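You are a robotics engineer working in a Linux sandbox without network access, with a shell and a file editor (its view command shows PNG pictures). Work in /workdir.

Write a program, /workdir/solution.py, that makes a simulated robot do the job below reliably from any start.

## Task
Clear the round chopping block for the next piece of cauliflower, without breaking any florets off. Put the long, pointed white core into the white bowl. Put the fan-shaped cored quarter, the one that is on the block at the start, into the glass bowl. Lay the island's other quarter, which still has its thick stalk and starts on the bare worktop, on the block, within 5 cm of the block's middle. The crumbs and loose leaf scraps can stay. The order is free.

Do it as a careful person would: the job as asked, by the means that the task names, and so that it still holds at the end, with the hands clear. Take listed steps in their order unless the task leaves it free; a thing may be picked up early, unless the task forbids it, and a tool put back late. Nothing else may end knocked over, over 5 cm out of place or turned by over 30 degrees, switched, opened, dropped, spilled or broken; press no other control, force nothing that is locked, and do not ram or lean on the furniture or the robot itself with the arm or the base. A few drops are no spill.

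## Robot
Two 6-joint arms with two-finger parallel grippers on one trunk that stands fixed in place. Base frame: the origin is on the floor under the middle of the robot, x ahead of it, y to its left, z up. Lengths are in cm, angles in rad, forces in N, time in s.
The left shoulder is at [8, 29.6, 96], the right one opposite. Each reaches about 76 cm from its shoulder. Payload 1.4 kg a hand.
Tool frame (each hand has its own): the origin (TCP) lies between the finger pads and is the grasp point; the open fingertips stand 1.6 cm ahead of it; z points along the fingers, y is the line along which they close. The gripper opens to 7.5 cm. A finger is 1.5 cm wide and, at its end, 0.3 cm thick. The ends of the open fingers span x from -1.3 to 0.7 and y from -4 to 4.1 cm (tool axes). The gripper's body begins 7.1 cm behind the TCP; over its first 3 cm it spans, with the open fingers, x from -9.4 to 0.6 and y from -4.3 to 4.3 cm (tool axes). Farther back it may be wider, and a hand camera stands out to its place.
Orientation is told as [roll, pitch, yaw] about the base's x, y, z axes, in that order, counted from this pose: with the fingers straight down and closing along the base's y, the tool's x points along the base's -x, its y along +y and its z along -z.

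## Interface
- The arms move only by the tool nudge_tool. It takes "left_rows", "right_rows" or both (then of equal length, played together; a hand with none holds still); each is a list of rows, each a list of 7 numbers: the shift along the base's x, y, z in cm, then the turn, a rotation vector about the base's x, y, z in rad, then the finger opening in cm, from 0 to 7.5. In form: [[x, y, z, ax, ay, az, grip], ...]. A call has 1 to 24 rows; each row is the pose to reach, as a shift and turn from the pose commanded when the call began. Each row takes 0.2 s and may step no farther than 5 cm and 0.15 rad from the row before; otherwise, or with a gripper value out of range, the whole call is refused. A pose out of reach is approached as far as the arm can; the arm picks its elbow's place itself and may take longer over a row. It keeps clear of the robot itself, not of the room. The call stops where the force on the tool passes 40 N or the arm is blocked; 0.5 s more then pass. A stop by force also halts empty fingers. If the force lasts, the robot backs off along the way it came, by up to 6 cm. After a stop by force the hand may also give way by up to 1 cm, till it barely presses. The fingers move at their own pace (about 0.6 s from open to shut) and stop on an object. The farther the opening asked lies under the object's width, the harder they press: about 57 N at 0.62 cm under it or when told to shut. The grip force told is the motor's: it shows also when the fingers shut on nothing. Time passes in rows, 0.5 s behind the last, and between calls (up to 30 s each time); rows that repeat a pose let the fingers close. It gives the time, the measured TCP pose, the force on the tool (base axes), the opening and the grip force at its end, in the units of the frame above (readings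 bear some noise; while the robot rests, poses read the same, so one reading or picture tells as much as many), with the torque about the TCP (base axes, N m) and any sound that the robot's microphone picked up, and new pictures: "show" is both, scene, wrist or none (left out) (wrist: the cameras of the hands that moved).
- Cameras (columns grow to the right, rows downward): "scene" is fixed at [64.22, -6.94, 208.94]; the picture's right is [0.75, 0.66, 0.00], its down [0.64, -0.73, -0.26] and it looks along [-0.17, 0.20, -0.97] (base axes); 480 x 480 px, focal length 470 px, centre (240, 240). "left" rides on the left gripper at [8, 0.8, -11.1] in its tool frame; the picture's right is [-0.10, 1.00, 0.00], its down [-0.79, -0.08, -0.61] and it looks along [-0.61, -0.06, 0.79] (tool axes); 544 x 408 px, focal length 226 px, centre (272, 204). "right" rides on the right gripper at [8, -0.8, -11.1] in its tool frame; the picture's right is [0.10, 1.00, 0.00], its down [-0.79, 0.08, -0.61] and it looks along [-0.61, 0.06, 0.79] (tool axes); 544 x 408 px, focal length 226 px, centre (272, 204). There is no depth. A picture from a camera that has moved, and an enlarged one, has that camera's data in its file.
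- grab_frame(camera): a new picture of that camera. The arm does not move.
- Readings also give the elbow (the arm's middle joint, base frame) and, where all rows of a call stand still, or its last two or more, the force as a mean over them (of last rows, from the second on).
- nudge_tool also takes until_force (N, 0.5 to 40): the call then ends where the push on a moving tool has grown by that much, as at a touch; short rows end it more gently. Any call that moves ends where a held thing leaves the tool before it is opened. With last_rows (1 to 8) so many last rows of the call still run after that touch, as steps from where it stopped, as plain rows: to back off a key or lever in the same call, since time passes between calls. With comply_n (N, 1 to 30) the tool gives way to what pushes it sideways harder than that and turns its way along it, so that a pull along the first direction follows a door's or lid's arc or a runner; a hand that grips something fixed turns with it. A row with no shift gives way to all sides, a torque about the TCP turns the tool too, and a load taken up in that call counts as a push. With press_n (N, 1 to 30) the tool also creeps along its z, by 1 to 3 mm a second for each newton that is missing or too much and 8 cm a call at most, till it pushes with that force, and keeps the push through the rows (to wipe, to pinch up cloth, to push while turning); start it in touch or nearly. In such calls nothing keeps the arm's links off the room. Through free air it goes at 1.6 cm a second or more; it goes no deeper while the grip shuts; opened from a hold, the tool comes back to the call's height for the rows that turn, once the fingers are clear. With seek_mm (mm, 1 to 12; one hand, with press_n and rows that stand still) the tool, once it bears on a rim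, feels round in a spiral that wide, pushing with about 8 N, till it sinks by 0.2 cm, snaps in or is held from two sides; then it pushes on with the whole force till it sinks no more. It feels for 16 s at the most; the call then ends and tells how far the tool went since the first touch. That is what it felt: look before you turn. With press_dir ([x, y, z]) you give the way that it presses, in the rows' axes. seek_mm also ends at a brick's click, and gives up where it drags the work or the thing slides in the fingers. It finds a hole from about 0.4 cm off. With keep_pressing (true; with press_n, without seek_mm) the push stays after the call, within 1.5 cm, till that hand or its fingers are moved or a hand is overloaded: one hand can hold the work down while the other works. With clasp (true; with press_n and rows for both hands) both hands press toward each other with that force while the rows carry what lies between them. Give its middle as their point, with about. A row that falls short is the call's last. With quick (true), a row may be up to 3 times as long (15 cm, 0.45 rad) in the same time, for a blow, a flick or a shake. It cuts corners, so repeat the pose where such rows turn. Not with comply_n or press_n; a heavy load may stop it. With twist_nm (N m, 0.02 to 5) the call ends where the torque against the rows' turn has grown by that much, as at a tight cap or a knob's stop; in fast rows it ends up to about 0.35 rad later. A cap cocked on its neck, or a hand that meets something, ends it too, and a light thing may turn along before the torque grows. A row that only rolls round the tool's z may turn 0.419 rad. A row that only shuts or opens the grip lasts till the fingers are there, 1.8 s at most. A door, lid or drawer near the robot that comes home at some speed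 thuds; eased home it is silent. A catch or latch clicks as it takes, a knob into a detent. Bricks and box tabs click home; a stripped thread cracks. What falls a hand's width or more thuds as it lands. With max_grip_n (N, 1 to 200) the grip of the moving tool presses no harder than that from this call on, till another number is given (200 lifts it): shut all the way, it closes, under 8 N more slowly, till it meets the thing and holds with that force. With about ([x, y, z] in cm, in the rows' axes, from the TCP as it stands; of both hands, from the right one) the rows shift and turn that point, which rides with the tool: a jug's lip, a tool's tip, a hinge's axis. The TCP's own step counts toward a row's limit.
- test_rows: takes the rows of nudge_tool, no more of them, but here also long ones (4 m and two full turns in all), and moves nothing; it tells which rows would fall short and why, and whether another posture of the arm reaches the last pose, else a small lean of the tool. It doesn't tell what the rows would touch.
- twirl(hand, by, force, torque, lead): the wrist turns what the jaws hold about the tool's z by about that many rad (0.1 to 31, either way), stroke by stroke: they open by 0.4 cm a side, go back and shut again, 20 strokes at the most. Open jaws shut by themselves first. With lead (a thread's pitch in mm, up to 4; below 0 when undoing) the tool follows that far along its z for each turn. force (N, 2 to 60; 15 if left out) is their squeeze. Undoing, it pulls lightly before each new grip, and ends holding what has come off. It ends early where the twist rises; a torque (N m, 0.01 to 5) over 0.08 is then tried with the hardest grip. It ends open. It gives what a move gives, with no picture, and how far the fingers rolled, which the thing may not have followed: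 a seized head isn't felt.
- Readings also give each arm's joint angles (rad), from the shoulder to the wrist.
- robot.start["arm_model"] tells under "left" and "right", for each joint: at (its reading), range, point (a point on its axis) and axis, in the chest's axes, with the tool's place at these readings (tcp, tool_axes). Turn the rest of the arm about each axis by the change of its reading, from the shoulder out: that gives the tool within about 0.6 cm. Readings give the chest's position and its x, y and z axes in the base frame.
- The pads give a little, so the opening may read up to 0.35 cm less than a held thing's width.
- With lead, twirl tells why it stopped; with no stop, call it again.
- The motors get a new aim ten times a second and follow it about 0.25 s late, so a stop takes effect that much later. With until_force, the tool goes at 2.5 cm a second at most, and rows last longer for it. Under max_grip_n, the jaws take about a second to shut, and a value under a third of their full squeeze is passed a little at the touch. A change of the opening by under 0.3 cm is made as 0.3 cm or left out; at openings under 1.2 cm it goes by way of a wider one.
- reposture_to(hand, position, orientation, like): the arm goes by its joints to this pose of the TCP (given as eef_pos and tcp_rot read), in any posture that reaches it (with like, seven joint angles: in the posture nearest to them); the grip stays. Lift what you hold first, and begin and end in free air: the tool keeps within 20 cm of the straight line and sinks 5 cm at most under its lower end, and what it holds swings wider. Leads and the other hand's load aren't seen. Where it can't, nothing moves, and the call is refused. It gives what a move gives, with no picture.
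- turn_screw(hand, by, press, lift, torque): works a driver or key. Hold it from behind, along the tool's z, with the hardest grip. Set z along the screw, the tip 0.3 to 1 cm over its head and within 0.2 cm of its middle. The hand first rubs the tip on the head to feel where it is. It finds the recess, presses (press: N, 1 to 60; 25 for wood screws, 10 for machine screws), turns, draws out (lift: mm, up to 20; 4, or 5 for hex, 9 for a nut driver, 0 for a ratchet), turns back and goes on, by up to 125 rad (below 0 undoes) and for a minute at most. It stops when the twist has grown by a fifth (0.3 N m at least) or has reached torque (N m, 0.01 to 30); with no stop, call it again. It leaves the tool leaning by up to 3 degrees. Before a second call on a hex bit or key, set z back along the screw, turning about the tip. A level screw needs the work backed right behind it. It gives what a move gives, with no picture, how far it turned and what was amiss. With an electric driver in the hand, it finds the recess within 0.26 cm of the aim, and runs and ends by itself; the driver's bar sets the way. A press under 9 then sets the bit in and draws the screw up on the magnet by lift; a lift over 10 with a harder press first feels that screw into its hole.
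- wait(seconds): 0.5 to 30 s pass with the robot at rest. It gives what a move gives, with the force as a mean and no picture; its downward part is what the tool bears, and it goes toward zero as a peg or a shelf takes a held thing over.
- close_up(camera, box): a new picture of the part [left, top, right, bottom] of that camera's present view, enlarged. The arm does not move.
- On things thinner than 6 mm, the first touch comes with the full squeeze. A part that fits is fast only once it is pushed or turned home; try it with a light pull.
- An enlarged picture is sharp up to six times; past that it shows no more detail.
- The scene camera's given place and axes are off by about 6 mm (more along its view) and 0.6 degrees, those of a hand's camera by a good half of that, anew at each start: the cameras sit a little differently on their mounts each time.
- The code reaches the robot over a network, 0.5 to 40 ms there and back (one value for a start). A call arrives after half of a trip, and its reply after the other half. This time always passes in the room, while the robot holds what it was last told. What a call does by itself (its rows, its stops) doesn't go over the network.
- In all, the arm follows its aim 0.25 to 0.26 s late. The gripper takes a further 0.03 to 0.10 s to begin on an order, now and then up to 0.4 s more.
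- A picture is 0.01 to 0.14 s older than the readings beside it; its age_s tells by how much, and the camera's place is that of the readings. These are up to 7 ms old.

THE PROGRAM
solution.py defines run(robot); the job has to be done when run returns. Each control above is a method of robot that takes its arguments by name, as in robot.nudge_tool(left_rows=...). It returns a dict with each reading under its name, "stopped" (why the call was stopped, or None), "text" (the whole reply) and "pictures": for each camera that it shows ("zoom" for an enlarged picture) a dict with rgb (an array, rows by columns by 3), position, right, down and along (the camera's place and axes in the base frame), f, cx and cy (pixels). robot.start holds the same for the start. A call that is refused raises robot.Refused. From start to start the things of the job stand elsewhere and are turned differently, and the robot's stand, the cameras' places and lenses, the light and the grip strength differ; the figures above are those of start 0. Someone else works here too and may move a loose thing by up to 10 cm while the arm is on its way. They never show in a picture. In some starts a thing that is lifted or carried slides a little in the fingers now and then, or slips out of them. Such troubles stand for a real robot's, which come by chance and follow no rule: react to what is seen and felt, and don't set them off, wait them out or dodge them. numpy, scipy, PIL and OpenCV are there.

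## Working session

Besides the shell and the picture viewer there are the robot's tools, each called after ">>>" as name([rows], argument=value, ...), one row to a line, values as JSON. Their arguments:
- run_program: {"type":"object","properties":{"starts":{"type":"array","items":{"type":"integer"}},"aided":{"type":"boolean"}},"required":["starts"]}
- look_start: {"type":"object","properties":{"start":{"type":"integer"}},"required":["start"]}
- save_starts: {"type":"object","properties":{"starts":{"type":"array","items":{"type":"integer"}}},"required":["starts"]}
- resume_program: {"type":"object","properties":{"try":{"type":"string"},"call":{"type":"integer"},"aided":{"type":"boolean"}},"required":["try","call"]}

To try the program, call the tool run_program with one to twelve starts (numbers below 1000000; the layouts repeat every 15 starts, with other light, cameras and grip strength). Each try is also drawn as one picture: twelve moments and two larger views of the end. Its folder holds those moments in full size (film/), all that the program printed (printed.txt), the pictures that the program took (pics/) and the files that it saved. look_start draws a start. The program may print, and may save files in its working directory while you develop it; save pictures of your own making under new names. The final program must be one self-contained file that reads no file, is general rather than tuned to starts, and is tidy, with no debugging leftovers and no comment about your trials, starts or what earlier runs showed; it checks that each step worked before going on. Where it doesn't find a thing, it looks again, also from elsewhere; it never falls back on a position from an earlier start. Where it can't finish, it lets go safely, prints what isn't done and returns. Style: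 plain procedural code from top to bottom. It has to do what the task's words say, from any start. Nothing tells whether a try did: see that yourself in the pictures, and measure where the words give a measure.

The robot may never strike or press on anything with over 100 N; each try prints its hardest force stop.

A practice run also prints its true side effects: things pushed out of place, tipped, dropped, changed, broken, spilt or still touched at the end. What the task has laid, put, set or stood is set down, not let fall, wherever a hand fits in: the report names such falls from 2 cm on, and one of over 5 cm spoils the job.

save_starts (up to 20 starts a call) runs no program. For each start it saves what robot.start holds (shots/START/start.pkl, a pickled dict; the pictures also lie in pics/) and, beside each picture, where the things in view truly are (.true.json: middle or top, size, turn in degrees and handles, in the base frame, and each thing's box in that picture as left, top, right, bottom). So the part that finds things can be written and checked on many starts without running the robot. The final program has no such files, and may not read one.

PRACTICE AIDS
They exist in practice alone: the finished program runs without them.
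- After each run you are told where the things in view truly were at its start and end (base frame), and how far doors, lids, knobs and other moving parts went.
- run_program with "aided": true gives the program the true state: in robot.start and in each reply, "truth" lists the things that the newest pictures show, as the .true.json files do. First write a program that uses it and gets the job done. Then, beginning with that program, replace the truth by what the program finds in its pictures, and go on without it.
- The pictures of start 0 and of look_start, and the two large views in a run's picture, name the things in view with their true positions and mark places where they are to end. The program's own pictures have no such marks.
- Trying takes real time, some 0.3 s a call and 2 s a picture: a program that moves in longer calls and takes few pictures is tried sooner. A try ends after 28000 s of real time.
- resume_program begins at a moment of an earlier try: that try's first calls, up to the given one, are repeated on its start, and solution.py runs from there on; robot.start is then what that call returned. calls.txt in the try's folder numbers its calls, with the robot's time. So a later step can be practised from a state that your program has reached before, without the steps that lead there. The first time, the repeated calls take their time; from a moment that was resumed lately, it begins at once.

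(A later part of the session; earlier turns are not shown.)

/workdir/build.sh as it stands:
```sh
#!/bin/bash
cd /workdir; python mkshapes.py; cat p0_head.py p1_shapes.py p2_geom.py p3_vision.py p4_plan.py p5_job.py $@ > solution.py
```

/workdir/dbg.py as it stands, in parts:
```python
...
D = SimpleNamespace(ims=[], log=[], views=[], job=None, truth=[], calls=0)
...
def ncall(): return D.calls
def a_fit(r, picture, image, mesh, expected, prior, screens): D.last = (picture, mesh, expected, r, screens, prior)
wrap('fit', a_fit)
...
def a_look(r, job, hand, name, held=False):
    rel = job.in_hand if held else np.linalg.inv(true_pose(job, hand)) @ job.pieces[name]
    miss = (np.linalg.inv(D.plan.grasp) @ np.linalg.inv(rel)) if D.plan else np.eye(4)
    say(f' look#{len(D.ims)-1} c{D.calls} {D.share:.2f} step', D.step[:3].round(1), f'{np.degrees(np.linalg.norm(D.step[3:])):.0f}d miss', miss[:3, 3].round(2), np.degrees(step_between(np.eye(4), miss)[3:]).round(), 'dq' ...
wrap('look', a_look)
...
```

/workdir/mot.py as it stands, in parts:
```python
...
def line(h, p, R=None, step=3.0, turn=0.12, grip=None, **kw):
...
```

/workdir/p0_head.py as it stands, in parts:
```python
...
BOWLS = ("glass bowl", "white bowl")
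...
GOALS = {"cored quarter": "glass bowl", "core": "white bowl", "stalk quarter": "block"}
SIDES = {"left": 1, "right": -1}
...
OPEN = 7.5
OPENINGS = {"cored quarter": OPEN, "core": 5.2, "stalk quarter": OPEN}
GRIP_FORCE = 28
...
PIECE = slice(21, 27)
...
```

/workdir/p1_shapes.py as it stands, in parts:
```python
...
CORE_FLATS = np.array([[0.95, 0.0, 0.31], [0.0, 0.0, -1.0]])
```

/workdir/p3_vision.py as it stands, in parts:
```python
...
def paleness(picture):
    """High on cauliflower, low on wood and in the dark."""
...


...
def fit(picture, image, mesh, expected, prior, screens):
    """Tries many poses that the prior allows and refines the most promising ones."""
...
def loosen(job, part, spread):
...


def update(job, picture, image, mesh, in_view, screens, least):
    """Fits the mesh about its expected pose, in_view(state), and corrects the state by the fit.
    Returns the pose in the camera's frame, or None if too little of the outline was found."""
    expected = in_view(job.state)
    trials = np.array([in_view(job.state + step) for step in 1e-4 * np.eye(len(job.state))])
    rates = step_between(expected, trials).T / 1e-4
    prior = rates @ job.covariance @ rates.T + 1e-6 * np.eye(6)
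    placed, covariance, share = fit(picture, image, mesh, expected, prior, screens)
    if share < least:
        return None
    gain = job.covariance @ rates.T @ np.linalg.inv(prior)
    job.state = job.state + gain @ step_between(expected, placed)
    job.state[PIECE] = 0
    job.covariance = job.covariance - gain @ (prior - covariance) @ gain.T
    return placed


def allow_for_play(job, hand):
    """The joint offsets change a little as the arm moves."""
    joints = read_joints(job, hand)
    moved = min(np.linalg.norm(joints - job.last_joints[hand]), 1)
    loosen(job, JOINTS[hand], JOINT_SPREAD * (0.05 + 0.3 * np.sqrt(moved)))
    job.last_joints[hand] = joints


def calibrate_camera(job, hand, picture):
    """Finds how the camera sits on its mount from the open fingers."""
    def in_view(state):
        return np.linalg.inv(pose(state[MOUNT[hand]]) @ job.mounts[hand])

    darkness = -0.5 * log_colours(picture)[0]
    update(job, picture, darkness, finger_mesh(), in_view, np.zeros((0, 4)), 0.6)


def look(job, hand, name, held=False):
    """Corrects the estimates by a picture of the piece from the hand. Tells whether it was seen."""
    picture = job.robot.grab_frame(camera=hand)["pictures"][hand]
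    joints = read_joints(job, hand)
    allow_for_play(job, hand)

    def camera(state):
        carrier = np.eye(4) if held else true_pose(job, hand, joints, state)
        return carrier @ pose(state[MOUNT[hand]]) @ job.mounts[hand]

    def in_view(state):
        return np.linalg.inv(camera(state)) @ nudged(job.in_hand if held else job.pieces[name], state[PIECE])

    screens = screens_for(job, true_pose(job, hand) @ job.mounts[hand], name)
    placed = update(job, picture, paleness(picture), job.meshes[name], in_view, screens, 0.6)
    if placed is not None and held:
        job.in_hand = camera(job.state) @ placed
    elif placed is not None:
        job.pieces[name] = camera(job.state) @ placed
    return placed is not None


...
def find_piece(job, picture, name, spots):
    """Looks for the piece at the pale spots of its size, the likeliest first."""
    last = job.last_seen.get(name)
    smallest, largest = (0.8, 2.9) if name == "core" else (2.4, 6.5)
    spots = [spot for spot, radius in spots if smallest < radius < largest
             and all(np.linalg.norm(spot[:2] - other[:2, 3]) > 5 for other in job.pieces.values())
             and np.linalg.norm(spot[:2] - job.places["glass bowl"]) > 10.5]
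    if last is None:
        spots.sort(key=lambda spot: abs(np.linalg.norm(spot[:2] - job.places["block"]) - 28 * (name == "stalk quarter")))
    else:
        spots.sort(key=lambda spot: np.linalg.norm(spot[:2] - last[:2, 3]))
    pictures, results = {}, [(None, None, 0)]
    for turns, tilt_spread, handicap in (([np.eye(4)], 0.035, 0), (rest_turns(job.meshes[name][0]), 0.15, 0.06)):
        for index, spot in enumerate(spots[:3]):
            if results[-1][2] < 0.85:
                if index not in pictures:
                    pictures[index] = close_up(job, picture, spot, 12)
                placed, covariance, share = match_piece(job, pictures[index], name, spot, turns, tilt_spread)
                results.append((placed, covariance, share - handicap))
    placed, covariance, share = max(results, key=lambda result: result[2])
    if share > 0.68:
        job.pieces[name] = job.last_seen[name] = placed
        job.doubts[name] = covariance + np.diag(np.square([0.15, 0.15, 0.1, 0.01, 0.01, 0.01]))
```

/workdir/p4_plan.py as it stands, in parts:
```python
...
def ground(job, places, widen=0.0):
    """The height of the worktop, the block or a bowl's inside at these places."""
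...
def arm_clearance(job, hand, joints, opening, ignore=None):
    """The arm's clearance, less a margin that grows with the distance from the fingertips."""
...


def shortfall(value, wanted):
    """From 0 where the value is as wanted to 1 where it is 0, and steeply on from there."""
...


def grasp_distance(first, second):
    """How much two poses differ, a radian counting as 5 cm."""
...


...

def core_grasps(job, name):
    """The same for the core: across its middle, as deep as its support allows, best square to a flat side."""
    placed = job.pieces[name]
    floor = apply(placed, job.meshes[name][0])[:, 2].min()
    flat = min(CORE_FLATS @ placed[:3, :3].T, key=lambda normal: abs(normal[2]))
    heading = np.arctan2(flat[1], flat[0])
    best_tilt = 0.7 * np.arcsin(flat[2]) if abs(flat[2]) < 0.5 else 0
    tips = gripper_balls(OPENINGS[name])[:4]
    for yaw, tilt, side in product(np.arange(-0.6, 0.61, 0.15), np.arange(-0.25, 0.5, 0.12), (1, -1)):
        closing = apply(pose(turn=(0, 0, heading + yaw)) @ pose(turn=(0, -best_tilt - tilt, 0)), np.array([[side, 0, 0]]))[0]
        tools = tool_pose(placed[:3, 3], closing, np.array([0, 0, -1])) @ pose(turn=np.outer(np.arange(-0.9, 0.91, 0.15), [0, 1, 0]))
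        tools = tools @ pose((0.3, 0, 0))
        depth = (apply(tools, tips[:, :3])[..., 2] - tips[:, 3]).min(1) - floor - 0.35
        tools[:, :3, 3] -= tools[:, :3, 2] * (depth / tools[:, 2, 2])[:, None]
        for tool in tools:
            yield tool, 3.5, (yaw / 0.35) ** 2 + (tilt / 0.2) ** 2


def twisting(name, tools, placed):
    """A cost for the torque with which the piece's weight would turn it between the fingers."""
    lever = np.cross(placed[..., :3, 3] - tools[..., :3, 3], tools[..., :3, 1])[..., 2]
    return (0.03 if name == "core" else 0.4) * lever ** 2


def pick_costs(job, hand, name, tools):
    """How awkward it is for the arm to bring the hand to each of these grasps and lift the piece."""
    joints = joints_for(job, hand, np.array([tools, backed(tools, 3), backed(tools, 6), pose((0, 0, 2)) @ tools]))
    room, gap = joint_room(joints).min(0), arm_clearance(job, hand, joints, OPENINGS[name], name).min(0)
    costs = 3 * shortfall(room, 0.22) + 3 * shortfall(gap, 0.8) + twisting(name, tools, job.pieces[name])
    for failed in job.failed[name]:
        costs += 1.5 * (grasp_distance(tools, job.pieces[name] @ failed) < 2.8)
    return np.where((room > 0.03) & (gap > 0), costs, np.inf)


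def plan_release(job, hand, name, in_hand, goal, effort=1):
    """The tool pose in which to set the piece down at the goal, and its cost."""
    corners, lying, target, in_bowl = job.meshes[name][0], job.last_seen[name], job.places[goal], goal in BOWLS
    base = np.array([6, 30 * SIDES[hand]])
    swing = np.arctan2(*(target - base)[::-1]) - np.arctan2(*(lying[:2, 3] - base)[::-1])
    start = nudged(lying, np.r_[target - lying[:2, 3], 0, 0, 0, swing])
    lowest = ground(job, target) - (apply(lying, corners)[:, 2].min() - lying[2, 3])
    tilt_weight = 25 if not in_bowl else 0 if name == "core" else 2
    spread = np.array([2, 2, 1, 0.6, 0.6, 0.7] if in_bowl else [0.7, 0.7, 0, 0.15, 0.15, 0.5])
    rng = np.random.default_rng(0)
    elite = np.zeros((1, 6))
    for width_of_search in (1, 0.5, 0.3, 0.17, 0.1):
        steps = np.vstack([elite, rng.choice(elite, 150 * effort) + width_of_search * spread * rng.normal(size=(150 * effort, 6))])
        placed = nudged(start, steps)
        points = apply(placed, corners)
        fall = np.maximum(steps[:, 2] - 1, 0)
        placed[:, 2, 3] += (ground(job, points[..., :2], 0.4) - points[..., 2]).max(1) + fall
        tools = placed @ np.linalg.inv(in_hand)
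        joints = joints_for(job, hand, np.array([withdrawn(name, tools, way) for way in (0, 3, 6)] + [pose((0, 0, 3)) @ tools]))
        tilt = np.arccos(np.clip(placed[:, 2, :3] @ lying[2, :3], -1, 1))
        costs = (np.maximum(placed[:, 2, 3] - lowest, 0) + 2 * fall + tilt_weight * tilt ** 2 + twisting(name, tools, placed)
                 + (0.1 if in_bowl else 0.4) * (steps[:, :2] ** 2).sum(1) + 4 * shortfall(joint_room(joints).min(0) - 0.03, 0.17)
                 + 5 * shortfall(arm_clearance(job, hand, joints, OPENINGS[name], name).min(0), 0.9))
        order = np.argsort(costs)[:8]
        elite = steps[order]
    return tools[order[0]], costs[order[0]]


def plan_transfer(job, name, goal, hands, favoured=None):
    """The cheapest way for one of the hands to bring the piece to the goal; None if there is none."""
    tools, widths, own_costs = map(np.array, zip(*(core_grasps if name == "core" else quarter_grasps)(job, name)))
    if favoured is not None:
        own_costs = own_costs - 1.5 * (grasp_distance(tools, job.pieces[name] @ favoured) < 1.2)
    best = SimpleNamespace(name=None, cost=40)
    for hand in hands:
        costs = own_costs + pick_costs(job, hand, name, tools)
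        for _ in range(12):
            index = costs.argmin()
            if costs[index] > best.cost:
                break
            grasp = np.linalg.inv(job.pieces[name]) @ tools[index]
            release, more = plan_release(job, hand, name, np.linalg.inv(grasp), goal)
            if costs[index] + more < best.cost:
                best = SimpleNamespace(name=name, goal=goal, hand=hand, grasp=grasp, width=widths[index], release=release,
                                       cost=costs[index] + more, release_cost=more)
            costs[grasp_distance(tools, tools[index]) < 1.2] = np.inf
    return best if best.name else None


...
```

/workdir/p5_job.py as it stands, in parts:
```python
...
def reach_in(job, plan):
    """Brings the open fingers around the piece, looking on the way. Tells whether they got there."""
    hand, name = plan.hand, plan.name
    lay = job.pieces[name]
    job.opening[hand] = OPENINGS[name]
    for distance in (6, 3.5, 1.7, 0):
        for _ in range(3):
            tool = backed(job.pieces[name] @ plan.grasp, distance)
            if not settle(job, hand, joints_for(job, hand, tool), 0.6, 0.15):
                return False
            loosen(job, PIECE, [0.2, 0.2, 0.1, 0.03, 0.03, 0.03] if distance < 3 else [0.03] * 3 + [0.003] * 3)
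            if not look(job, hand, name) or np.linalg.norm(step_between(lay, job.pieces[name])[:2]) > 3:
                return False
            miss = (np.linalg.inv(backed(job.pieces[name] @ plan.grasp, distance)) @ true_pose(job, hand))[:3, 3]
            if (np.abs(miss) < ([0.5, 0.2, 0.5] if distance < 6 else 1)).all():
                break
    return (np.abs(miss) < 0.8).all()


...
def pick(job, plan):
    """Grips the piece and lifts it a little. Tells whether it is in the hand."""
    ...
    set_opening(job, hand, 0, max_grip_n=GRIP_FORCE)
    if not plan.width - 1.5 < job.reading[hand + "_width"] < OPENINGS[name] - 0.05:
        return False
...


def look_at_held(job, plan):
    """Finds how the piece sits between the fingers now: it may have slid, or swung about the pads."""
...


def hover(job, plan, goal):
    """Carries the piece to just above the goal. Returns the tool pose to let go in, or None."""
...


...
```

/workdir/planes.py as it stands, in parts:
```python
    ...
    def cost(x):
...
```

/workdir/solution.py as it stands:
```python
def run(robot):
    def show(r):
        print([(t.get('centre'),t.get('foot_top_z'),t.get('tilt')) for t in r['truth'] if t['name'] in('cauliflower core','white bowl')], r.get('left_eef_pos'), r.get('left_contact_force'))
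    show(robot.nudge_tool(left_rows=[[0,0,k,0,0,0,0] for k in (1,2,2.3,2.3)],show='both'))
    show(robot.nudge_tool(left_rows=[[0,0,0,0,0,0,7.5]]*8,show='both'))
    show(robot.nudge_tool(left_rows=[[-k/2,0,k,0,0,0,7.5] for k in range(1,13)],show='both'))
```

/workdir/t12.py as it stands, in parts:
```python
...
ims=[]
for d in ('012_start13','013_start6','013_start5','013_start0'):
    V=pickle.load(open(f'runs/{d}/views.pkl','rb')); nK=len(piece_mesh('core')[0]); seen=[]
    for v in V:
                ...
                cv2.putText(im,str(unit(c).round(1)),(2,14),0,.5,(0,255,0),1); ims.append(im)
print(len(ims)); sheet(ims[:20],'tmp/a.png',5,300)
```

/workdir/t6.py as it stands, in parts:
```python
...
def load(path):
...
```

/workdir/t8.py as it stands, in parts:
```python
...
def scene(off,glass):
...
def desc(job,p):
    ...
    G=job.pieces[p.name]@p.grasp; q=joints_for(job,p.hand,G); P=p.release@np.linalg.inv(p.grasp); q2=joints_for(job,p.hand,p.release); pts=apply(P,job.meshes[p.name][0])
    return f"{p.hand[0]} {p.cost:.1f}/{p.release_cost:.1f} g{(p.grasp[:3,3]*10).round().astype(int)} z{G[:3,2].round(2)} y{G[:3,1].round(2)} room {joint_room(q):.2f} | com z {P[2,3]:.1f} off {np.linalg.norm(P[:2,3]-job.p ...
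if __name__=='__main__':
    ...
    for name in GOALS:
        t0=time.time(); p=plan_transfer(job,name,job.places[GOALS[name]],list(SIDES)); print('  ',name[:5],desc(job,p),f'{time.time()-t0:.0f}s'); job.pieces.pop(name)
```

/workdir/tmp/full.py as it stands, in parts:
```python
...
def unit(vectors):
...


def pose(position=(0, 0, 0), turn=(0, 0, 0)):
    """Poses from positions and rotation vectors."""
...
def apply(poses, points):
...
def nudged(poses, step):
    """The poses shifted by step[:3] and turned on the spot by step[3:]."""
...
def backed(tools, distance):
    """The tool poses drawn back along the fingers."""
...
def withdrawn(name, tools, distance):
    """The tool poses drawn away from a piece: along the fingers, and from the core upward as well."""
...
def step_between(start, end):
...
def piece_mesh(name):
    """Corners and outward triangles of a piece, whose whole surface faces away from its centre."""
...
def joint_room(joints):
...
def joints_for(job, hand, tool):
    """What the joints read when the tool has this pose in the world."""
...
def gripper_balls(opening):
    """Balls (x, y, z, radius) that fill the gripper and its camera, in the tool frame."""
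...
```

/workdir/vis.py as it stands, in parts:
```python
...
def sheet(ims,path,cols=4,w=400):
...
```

```bash
cd /workdir; python - <<'E'
s=open('p4_plan.py').read()
a=s.index('def core_grasps('); b=s.index('def twisting(')
s=s[:a]+'''def pad_contacts(points, tools, inset):
    """For each tool, the two points, in its frame, that pads smaller by the inset would meet first."""
    local = apply(np.linalg.inv(tools), points)
    x, y, z = np.moveaxis(local, -1, 0)
    outside = 100 * (np.minimum(np.minimum(1.5 - z, 0.7 - x), 0.7 * (x - z + 2.1)) < inset)
    each = np.arange(len(tools))
    return np.array([local[each, (y - outside).argmax(1)], local[each, (y + outside).argmin(1)]])


def core_grasps(job, name):
    """The same for the core: across it, about square to a flat side, with a fingertip down at its
    support. A pinch costs the more the more the core narrows under the pads."""
    placed, (corners, faces) = job.pieces[name], job.meshes[name]
    shares = np.array([share for share in product((0, 1, 2, 3), repeat=3) if sum(share) == 3]) / 3
    points = apply(placed, np.unique((shares @ corners[faces]).reshape(-1, 3).round(1), axis=0))
    flat = min(CORE_FLATS @ placed[:3, :3].T, key=lambda normal: abs(normal[2]))
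    station, yaw, tilt, side, slant = np.array(list(product(
        (-2, -0.7, 0.6, 2), (-0.2, 0, 0.2), np.arange(-0.48, 0.5, 0.16), (0, np.pi), np.arange(-0.9, 0.91, 0.15)))).T[..., None]
    tools = (pose(placed[:3, 3] + station * placed[:3, 1], (np.arctan2(-flat[0], flat[1]) + yaw) * [0, 0, 1])
             @ pose(turn=(np.pi + tilt) * [1, 0, 0]) @ pose(turn=slant * [0, 1, 0]) @ pose(turn=side * [0, 0, 1]) @ pose((0, 0, -1)))
    upward = unit([0, 0, 1] - tools[:, :3, 1] * tools[:, 2:3, 1])
    tips = gripper_balls(3.3)[:4]
    for _ in range(2):
        height = (apply(tools, tips[:, :3])[..., 2] - tips[:, 3]).min(1) - points[:, 2].min() - 0.1
        tools[:, :3, 3] -= upward * (height / upward[:, 2])[:, None]
        contacts = pad_contacts(points, tools, 0)
        tools[:, :3, 3] += tools[:, :3, 1] * contacts[..., 1:2].mean(0)
    inner, contacts, outer = (pad_contacts(points, tools, inset) for inset in (0.45, 0, -0.5))
    widths = contacts[0, :, 1] - contacts[1, :, 1]
    skew = np.linalg.norm((contacts[0] - contacts[1])[:, ::2], axis=1) / np.maximum(widths, 0.1)
    costs = (((inner - contacts)[..., 1] / 0.4) ** 2).sum(0) + (skew / 0.6) ** 2 + (yaw[:, 0] / 0.3) ** 2
    costs += 4 * shortfall(OPENINGS[name] / 2 - np.abs(outer[..., 1]).max(0), 0.7)
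    return [grasp for grasp in zip(tools, widths, costs) if grasp[2] < 8]


'''+s[b:]
a=s.index('def plan_release('); b=s.index('def plan_transfer(')
s=s[:a]+'''def plan_release(job, hand, name, in_hand, goal, effort=1):
    """The tool pose in which to set the piece down at the goal, and its cost. The search narrows
    in on poses in which the piece touches down low, with room for the hand."""
    corners, lying, target, in_bowl = job.meshes[name][0], job.last_seen[name], job.places[goal], goal in BOWLS
    base = np.array([6, 30 * SIDES[hand]])
    swing = np.arctan2(*(target - base)[::-1]) - np.arctan2(*(lying[:2, 3] - base)[::-1])
    start, floor = nudged(lying, np.r_[target - lying[:2, 3], 0, 0, 0, swing]), ground(job, target)
    tilt_weight = 25 if not in_bowl else 0 if name == "core" else 2
    spread = np.array([2, 2, 1, 0.7, 0.7, 0.7] if in_bowl else [0.7, 0.7, 0, 0.15, 0.15, 0.5])
    rng = np.random.default_rng(0)
    elite = np.zeros((1, 6))
    for breadth, count in ((1.2, 400), (0.5, 150), (0.3, 150), (0.2, 150), (0.12, 100), (0.07, 100)):
        steps = np.vstack([elite, rng.choice(elite, count * effort) + breadth * spread * rng.normal(size=(count * effort, 6))])
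        placed = nudged(start, steps)
        points = apply(placed, corners)
        fall = np.maximum(steps[:, 2] - 1, 0)
        rise = (ground(job, points[..., :2], 0.4) - points[..., 2]).max(1) + fall
        placed[:, 2, 3] += rise
        tools = placed @ np.linalg.inv(in_hand)
        joints = joints_for(job, hand, np.array([withdrawn(name, tools, way) for way in (0, 3, 6)] + [pose((0, 0, 2)) @ tools]))
        tilt = np.arccos(np.clip(placed[:, 2, :3] @ lying[2, :3], -1, 1))
        costs = (1.5 * (points[..., 2].min(1) + rise - floor) + 0.3 * (placed[:, 2, 3] - floor) + 2 * fall
                 + tilt_weight * tilt ** 2 + twisting(name, tools, placed) + (0.1 if in_bowl else 0.4) * (steps[:, :2] ** 2).sum(1)
                 + 4 * shortfall(joint_room(joints).min(0) - 0.03, 0.17)
                 + 8 * shortfall(arm_clearance(job, hand, joints[:3], OPENINGS[name], name).min(0), 1.0))
        order = np.argsort(costs)[:8]
        elite = steps[order]
    return tools[order[0]], costs[order[0]]


'''+s[b:]
s=s.replace("        for _ in range(12):\n            index","        for _ in range(20):\n            index")
s=s.replace("grasp_distance(tools, tools[index]) < 1.2]","grasp_distance(tools, tools[index]) < 1.5]")
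open('p4_plan.py','w').write(s)
s=open('p0_head.py').read().replace('"core": 5.2','"core": 6.0'); open('p0_head.py','w').write(s)

s=open('p3_vision.py').read()
a=s.index('def update('); b=s.index('def allow_for_play(')
s=s[:a]+'''def update(job, picture, image, mesh, in_view, screens, slack):
    """Fits the mesh about its expected pose, in_view(state), and corrects the state by the fit.
    If that fits badly, the piece is allowed to have moved by the slack, a covariance.
    Returns the pose in the camera's frame, or None if too little of the outline was found."""
    expected = in_view(job.state)
    trials = np.array([in_view(job.state + step) for step in 1e-4 * np.eye(len(job.state))])
    rates = step_between(expected, trials).T / 1e-4
    best, least = None, 0.6
    for extra in (0, slack, 6 * slack):
        before = job.covariance.copy()
        before[PIECE, PIECE] += extra
        prior = rates @ before @ rates.T + 1e-6 * np.eye(6)
        placed, covariance, share = fit(picture, image, mesh, expected, prior, screens)
        if share > least:
            best, least = (before, prior, placed, covariance), share + 0.04
        if least > 0.92 or not np.any(slack):
            break
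    if best is None:
        return None
    before, prior, placed, covariance = best
    gain = before @ rates.T @ np.linalg.inv(prior)
    job.state = job.state + gain @ step_between(expected, placed)
    job.state[PIECE] = 0
    job.covariance = before - gain @ (prior - covariance) @ gain.T
    return placed


'''+s[b:]
s=s.replace("np.zeros((0, 4)), 0.6)","np.zeros((0, 4)), 0)")
s=s.replace('''    placed = update(job, picture, paleness(picture), job.meshes[name], in_view, screens, 0.6)
''','''    if held:
        swing = np.r_[np.cross([0, 1, 0], job.in_hand[:3, 3]), 0, 1, 0]
        slack = np.diag(np.square([0.4, 0.3, 0.4, 0.08, 0.05, 0.08])) + 0.15 ** 2 * np.outer(swing, swing)
        job.covariance[PIECE] = job.covariance[:, PIECE] = 0
        job.covariance[PIECE, PIECE] = 0.3 * slack
    else:
        slack = np.diag(np.square([0.4, 0.4, 0.1, 0.03, 0.03, 0.1]))
        job.covariance[PIECE, PIECE] += 0.03 * slack
    placed = update(job, picture, paleness(picture), job.meshes[name], in_view, screens, slack)
''')
s=s.replace('''    """Corrects the estimates by a picture of the piece from the hand. Tells whether it was seen."""''','''    """Corrects the estimates by a picture of the piece from the hand. Tells whether it was seen.
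    A piece may have been pushed along its support or, if held, have slid or swung about the pads."""''')
s=s.replace('''    if share > 0.68:
        job.pieces''','''    if share > 0.68:
        if last is not None and np.linalg.norm(placed[:2, 3] - last[:2, 3]) > 3:
            job.failed[name] = []
        job.pieces''')
open('p3_vision.py','w').write(s)

s=open('p5_job.py').read()
a=s.index('def look_at_held('); b=s.index('def hover(')
s=s[:a]+s[b:]
s=s.replace("look_at_held(job, plan)","look(job, hand, name, held=True)")
s=s.replace("            loosen(job, PIECE, [0.2, 0.2, 0.1, 0.03, 0.03, 0.03] if distance < 3 else [0.03] * 3 + [0.003] * 3)\n","")
open('p5_job.py','w').write(s)

s=open('dbg.py').read()
s=s.replace("def a_fit(r, picture, image, mesh, expected, prior, screens): D.last = (picture, mesh, expected, r, screens, prior)","""D.last = None; D.nfit = 0
def a_fit(r, picture, image, mesh, expected, prior, screens):
    if D.last is None or D.last[0] is not picture: D.last = None; D.nfit = 0
    D.nfit += 1
    if D.last is None or r[2] > D.last[3][2] + 0.04: D.last = (picture, mesh, expected, r, screens, prior)""")
s=s.replace("{D.share:.2f} step","{D.share:.2f}/{D.nfit} step")
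open('dbg.py','w').write(s)

s=open('t8.py').read()
s=s.replace("plan_transfer(job,name,job.places[GOALS[name]],list(SIDES))","plan_transfer(job,name,GOALS[name],list(SIDES))").replace("fall {(pts","low {pts[:,2].min()-92.3:.1f} w {p.width:.1f} fall {(pts")
open('t8.py','w').write(s)
E
./build.sh; python t8.py | grep -v stalk
```

```text
(0, 0) (42.7, -9.6)
   cored l 3.0/2.6 g[-27 -25  11] z[ 0.85  0.27 -0.45] y[0.38 0.27 0.89] room 0.82 | com z 98.0 off 0.6 tilt 38 low 0.0 w 6.9 fall -0.0 room 0.53 gap 1.0 2s
   core l 14.0/9.5 g[-2 13  4] z[ 0.25  0.64 -0.72] y[-0.97  0.2  -0.16] room 0.36 | com z 99.5 off 4.2 tilt 31 low 3.7 w 3.1 fall 1.1 room 0.69 gap 1.0 1s
(0, 0) (46, 1.5)
   cored l 3.1/2.6 g[-27 -25  11] z[ 0.85  0.27 -0.45] y[0.38 0.27 0.89] room 0.82 | com z 98.1 off 0.4 tilt 38 low 0.0 w 6.9 fall 0.0 room 0.63 gap 1.0 2s
   core l 15.8/11.3 g[-2 13  4] z[ 0.25  0.64 -0.72] y[-0.97  0.2  -0.16] room 0.36 | com z 99.7 off 4.9 tilt 38 low 3.6 w 3.1 fall 1.0 room 0.86 gap 0.6 1s
(5, 5) (44.2, -7.5)
   cored l 3.1/2.6 g[-27 -25  11] z[ 0.85  0.27 -0.45] y[0.38 0.27 0.89] room 0.89 | com z 98.1 off 0.4 tilt 37 low 0.0 w 6.9 fall 0.0 room 0.50 gap 1.0 2s
   core None 1s
(0, -40) (44, -11.4)
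   cored r 3.0/2.6 g[-27 -25  11] z[ 0.85  0.27 -0.45] y[0.38 0.27 0.89] room 0.70 | com z 98.0 off 0.6 tilt 36 low 0.0 w 6.9 fall 0.0 room 0.70 gap 0.9 2s
   core None 1s
(5, -15) (44, -5)
   cored r 3.1/2.6 g[-27 -25  11] z[ 0.85  0.27 -0.45] y[0.38 0.27 0.89] room 0.47 | com z 98.0 off 0.4 tilt 38 low 0.0 w 6.9 fall 0.0 room 0.74 gap 1.0 3s
   core None 1s
(0, -30) (44, -5)
   cored r 3.0/2.6 g[-27 -25  11] z[ 0.85  0.27 -0.45] y[0.38 0.27 0.89] room 0.58 | com z 98.0 off 0.6 tilt 37 low 0.0 w 6.9 fall 0.0 room 0.77 gap 1.0 3s
   core l 21.7/18.2 g[-7 12  4] z[ 0.25 -0.64 -0.72] y[0.97 0.2  0.16] room 0.40 | com z 105.7 off 6.2 tilt 70 low 6.7 w 3.8 fall 1.3 room 0.24 gap 1.0 1s
```

```bash
cd /workdir && cat > t13.py <<'E'
from t8 import *
V,F=piece_mesh('core'); rng=np.random.default_rng(0)
P=(rng.dirichlet([1,1,1],(len(F),400))@V[F]).reshape(-1,3)
ims=[]
for y in (-3.5,-2.7,-2,-1.3,-0.6,0.1,0.8,1.5,2.2,3,4,5):
    im=np.full((260,240,3),255,np.uint8)
    for k in range(-3,5): cv2.line(im,(120+35*k,0),(120+35*k,260),(220,)*3); cv2.line(im,(0,170-35*k),(240,170-35*k),(220,)*3)
    for p in P[np.abs(P[:,1]-y)<.06]: cv2.circle(im,(int(120+35*p[0]),int(170-35*p[2])),1,(0,0,0),-1)
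    cv2.putText(im,str(y),(4,16),0,.6,(0,0,255)); ims.append(im)
sheet(ims,'tmp/a.png',6,240); print(V.min(0),V.max(0))
E
python t13.py
```

```text
[-2.3 -4.1 -1.5] [1.8 7.4 4. ]
```

View /workdir/tmp/a.png

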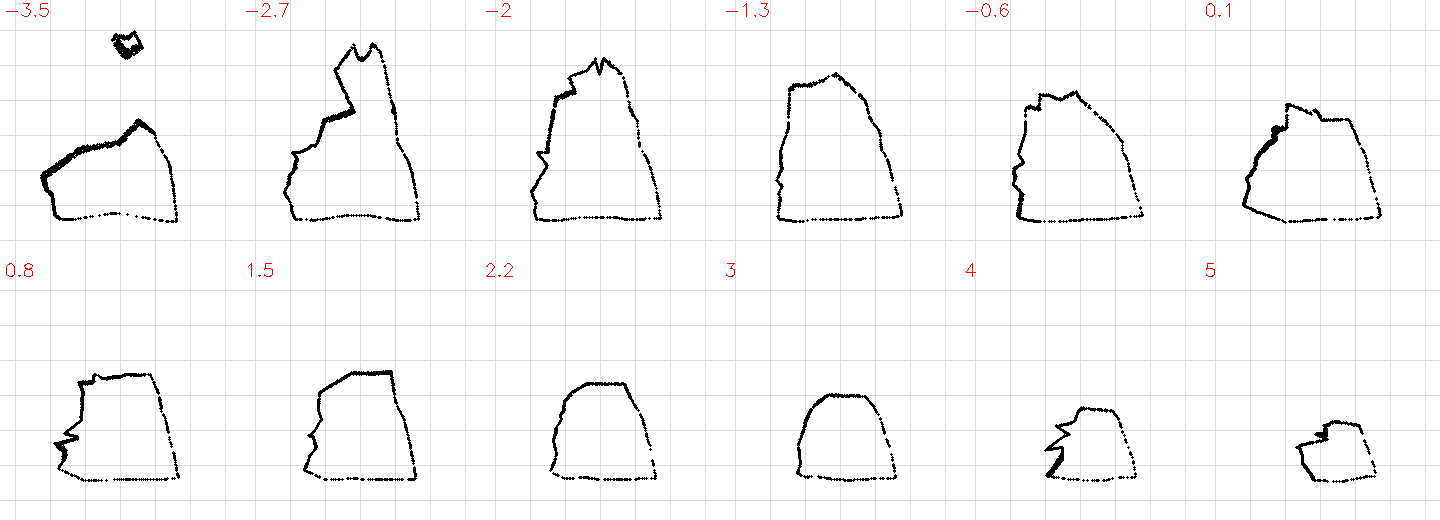

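```bash
cd /workdir && cat > t14.py <<'E'
from t6 import *
import sys
ims=[]
for d,cs in (('013_start6',(112,148)),('013_start5',(105,144)),('013_start0',(83,87)),('012_start13',(76,80))):
    L=[l for l in open(f'runs/{d}/log.txt') if l.startswith((' look',' fingers'))]; V=pickle.load(open(f'runs/{d}/views.pkl','rb'))
    for c in cs:
        v=V[[i for i,l in enumerate(L) if f' c{c} ' in l][0]]; p=v['picture']
        im=cv2.resize(p['rgb'][60:330,170:410,::-1],None,fx=1.6,fy=1.6,interpolation=cv2.INTER_CUBIC); im=(255*(im/255.)**.7).astype(np.uint8)
        cv2.putText(im,f'{d} {c}',(2,14),0,.5,(0,255,0),1); ims.append(im)
sheet(ims,'tmp/a.png',4,384)
E
python t14.py
```

```text
(no output)
```

View /workdir/tmp/a.png

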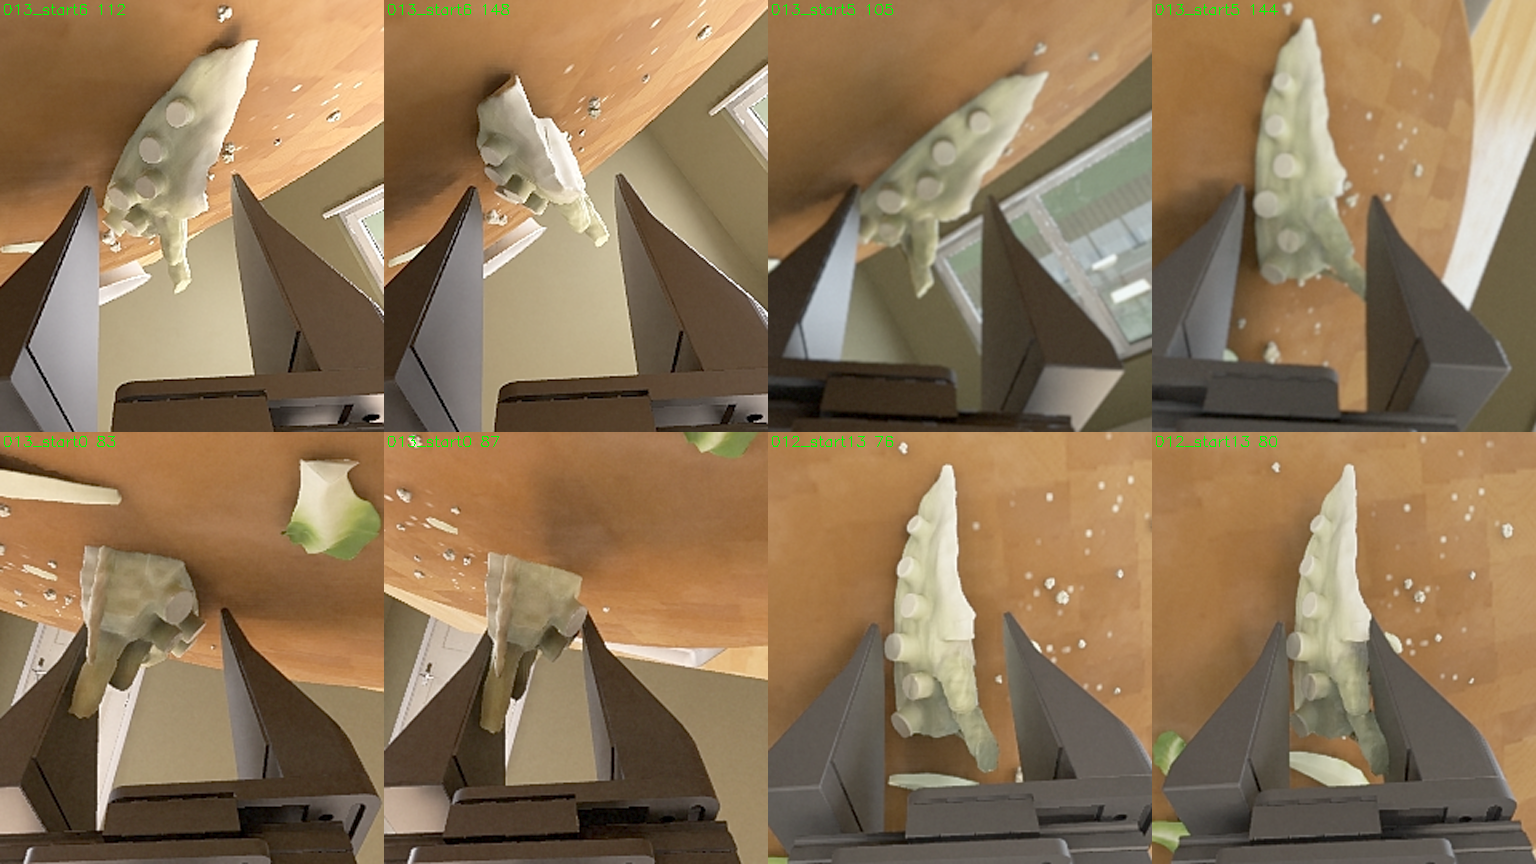

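```bash
cd /workdir && python - <<'E'
s=open('p4_plan.py').read()
s=s.replace('''    """How awkward it is for the arm to bring the hand to each of these grasps and lift the piece."""
    joints = joints_for(job, hand, np.array([tools, backed(tools, 3), backed(tools, 6), pose((0, 0, 2)) @ tools]))
''','''    """How awkward it is for the arm to bring the hand to each of these grasps and lift the piece.
    At the core, the fingertips are meant to brush its support."""
    lowest = pose((0, 0, 1.2 * (name == "core"))) @ tools
    joints = joints_for(job, hand, np.array([lowest, backed(tools, 3), backed(tools, 6), pose((0, 0, 2)) @ tools]))
''')
open('p4_plan.py','w').write(s)
E
./build.sh; python t8.py | grep "core "; cat > t15.py <<'E'
from t8 import *
job=scene((0,0),(43,-9)); T,w,c=map(np.array,zip(*core_grasps(job,'core'))); print(len(T))
y=T[:,:3,1]*np.sign(T[:,:1,1]); tilt=np.round(np.arcsin(y[:,2]),2); st=np.round(apply(T,np.array([[0,0,1.]]))[:,0,1]-43.1); pc=pick_costs(job,'left','core',T)
for t in np.unique(tilt):
    m=tilt==t; print(t,m.sum(),np.percentile(c[m],[0,25,50]).round(1),[ (s,round(c[m&(st==s)].min(),1)) for s in np.unique(st[m]).tolist()],np.isfinite(pc[m]).sum(),(pc+c)[m].min().round(1))
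E
python t15.py | sed 's/np.float64//g'
```

```text
   core l 3.0/2.2 g[-8  4  8] z[ 0.45  0.09 -0.89] y[0.87 0.18 0.46] room 0.50 | com z 99.4 off 0.4 tilt 64 low 0.0 w 4.2 fall 0.0 room 0.37 gap 1.1 2s
   core l 3.5/2.1 g[ -5 -19   9] z[ 0.46 -0.15 -0.88] y[0.89 0.   0.46] room 0.28 | com z 99.2 off 0.6 tilt 61 low 0.0 w 4.6 fall 0.0 room 0.43 gap 1.0 2s
   core l 4.7/3.0 g[ -5 -11   9] z[ 0.42  0.43 -0.8 ] y[0.89 0.   0.46] room 0.37 | com z 99.6 off 2.4 tilt 100 low 0.0 w 4.6 fall 0.0 room 0.30 gap 1.0 1s
   core r 4.1/2.2 g[ -9 -13   9] z[ 0.32  0.51 -0.8 ] y[0.87 0.18 0.46] room 0.29 | com z 99.2 off 0.8 tilt 83 low 0.0 w 4.5 fall -0.0 room 0.58 gap 1.3 3s
   core l 8.7/6.6 g[ -8 -17   9] z[ 0.49 -0.34 -0.8 ] y[0.87 0.18 0.46] room 0.53 | com z 101.1 off 4.0 tilt 70 low 1.5 w 4.5 fall 0.4 room 0.35 gap 0.9 2s
   core r 12.8/9.1 g[ -4 -27   7] z[ 0.44  0.71 -0.55] y[-0.87  0.18 -0.46] room 0.42 | com z 100.8 off 2.9 tilt 41 low 3.6 w 4.8 fall 0.7 room 0.29 gap 0.8 2s
2154
-0.48 306 [0.4 1.8 2.3] [(-2.0, (0.6)), (-1.0, (0.4)), (0.0, (1.5)), (1.0, (0.5)), (2.0, (0.5))] 0 inf
-0.32 309 [0.3 1.5 2. ] [(-2.0, (0.3)), (-1.0, (0.6)), (0.0, (2.0)), (1.0, (0.8)), (2.0, (0.7))] 0 inf
-0.16 309 [0.2 0.8 1.4] [(-2.0, (0.2)), (-1.0, (0.2)), (0.0, (2.4)), (1.0, (0.4)), (2.0, (0.2))] 0 inf
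-0.0 306 [0.1 0.6 1.1] [(-2.0, (0.2)), (-1.0, (0.1)), (0.0, (2.1)), (1.0, (0.2)), (2.0, (0.2))] 0 inf
0.16 307 [0.1 0.4 1. ] [(-2.0, (0.1)), (-1.0, (0.1)), (0.0, (2.3)), (1.0, (0.1)), (2.0, (0.1))] 0 inf
0.32 308 [0.1 1.  1.8] [(-2.0, (0.4)), (-1.0, (0.1)), (0.0, (2.2)), (1.0, (0.4)), (2.0, (0.3))] 6 2.3
0.48 309 [0.5 1.3 2.1] [(-2.0, (0.8)), (-1.0, (0.5)), (0.0, (0.7)), (1.0, (0.6)), (2.0, (1.0))] 93 0.6
```

```bash
cd /workdir && cat >> t15.py <<'E'
lo=pose((0,0,1.2))@T; J=joints_for(job,'left',np.array([lo,backed(T,3),backed(T,6),pose((0,0,2))@T])); room=joint_room(J); gap=arm_clearance(job,'left',J,6.0,'core')
for t in (0.16,0.32):
    m=np.nonzero((tilt==t)&(st==-1))[0]; m=m[np.argsort(-room[:,m].min(0))[:8]]
    for i in m: print(t,T[i,:3,2].round(2),T[i,:3,1].round(2),room[:,i].round(2),gap[:,i].round(1),J[2,i].round(2))
E
python t15.py | tail -16
```

```text
0.16 [ 0.25  0.75 -0.61] [ 0.97 -0.2   0.16] [0.29 0.37 0.3  0.29] [-4.5 -5.4 -6.  -3.7] [-0.18  0.68  1.04  1.23  0.9   1.6 ]
0.16 [ 0.25  0.64 -0.72] [ 0.97 -0.2   0.16] [0.28 0.34 0.22 0.28] [-3.5 -5.3 -4.1 -3.8] [-0.14  0.67  0.94  1.31  0.74  1.66]
0.16 [ 0.25  0.75 -0.61] [-0.97  0.2  -0.16] [0.41 0.34 0.19 0.37] [-5.9 -4.2 -1.7 -5.5] [-0.06  0.66  0.81  1.34  0.86 -1.35]
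0.16 [ 0.24  0.53 -0.81] [ 0.97 -0.2   0.16] [0.26 0.25 0.11 0.26] [-3.6 -3.7 -2.4 -3.3] [-0.08  0.69  0.8   1.42  0.58  1.71]
0.16 [ 0.25  0.64 -0.72] [-0.97  0.2  -0.16] [0.27 0.21 0.05 0.22] [-4.7 -2.8 -0.2 -4.2] [ 0.01  0.74  0.59  1.48  0.7  -1.3 ]
0.16 [ 0.23  0.4  -0.89] [ 0.97 -0.2   0.16] [ 0.19  0.12 -0.04  0.14] [-2.5 -2.2 -0.5 -2. ] [-0.02  0.77  0.56  1.57  0.41  1.76]
0.16 [ 0.24  0.53 -0.81] [-0.97  0.2  -0.16] [ 0.06  0.01 -0.22 -0.17] [-3.3 -1.7  2.3 -2.4] [ 0.08  0.89  0.18  1.74  0.53 -1.25]
0.16 [ 0.21  0.26 -0.94] [ 0.97 -0.2   0.16] [ 0.04 -0.05 -0.3  -0.03] [-1.3 -0.6  1.6 -0.8] [0.05 0.9  0.18 1.83 0.25 1.82]
0.32 [ 0.35  0.73 -0.59] [-0.93  0.19 -0.31] [0.66 0.62 0.5  0.65] [-5.8 -3.9 -1.2 -5.4] [-0.05  0.45  1.18  1.03  0.84 -1.35]
0.32 [ 0.36  0.62 -0.69] [-0.93  0.19 -0.31] [0.57 0.53 0.42 0.54] [-4.3 -2.3  0.4 -3.9] [ 0.03  0.46  1.08  1.11  0.66 -1.3 ]
0.32 [ 0.37  0.5  -0.78] [-0.93  0.19 -0.31] [0.46 0.43 0.32 0.42] [-3.1 -1.1  1.7 -2.3] [ 0.1   0.51  0.94  1.21  0.48 -1.25]
0.32 [ 0.35  0.73 -0.59] [ 0.93 -0.19  0.31] [0.3  0.37 0.45 0.3 ] [-4.2 -5.2 -5.4 -3.5] [-0.18  0.54  1.28  0.97  0.89  1.6 ]
0.32 [ 0.36  0.62 -0.69] [ 0.93 -0.19  0.31] [0.29 0.34 0.39 0.29] [-3.7 -5.1 -3.8 -3.8] [-0.13  0.5   1.24  1.03  0.73  1.66]
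0.32 [ 0.37  0.5  -0.78] [ 0.93 -0.19  0.31] [0.26 0.3  0.34 0.26] [-3.3 -3.3 -1.9 -2.8] [-0.08  0.48  1.17  1.1   0.56  1.71]
0.32 [ 0.36  0.37 -0.85] [ 0.93 -0.19  0.31] [0.23 0.26 0.28 0.23] [-2.  -1.8 -0.2 -1.5] [-0.01  0.49  1.07  1.19  0.38  1.77]
0.32 [ 0.35  0.23 -0.91] [ 0.93 -0.19  0.31] [0.19 0.21 0.22 0.19] [-0.9 -0.2  1.7 -0.3] [0.07 0.53 0.93 1.3  0.21 1.83]
```

```bash
cd /workdir && sed -i 's/plan.width - 1.5 < job.reading/plan.width - 2 < job.reading/' p5_job.py && ./build.sh dbg.py
cat > lg.sh <<'E'
#!/bin/bash
# short log: lg.sh run-glob [all]
for d in /workdir/runs/$1*; do echo "== $d"; if [ -n "$2" ]; then grep -v -E "$2" $d/log.txt; else grep -E "^plan|^pick.*False|STOP|failed|lowered|est|grip 0|^calls|^ look#[0-9]* c[0-9]* 0\.[0-7]" $d/log.txt | awk '/^plan/{p=$0;next} {if(p)print p;p="";print}'; fi | sed -E 's/ dq \[[^]]*\]//; s/ +/ /g' | cut -c1-150; done
E
```

```text
(no output)
```

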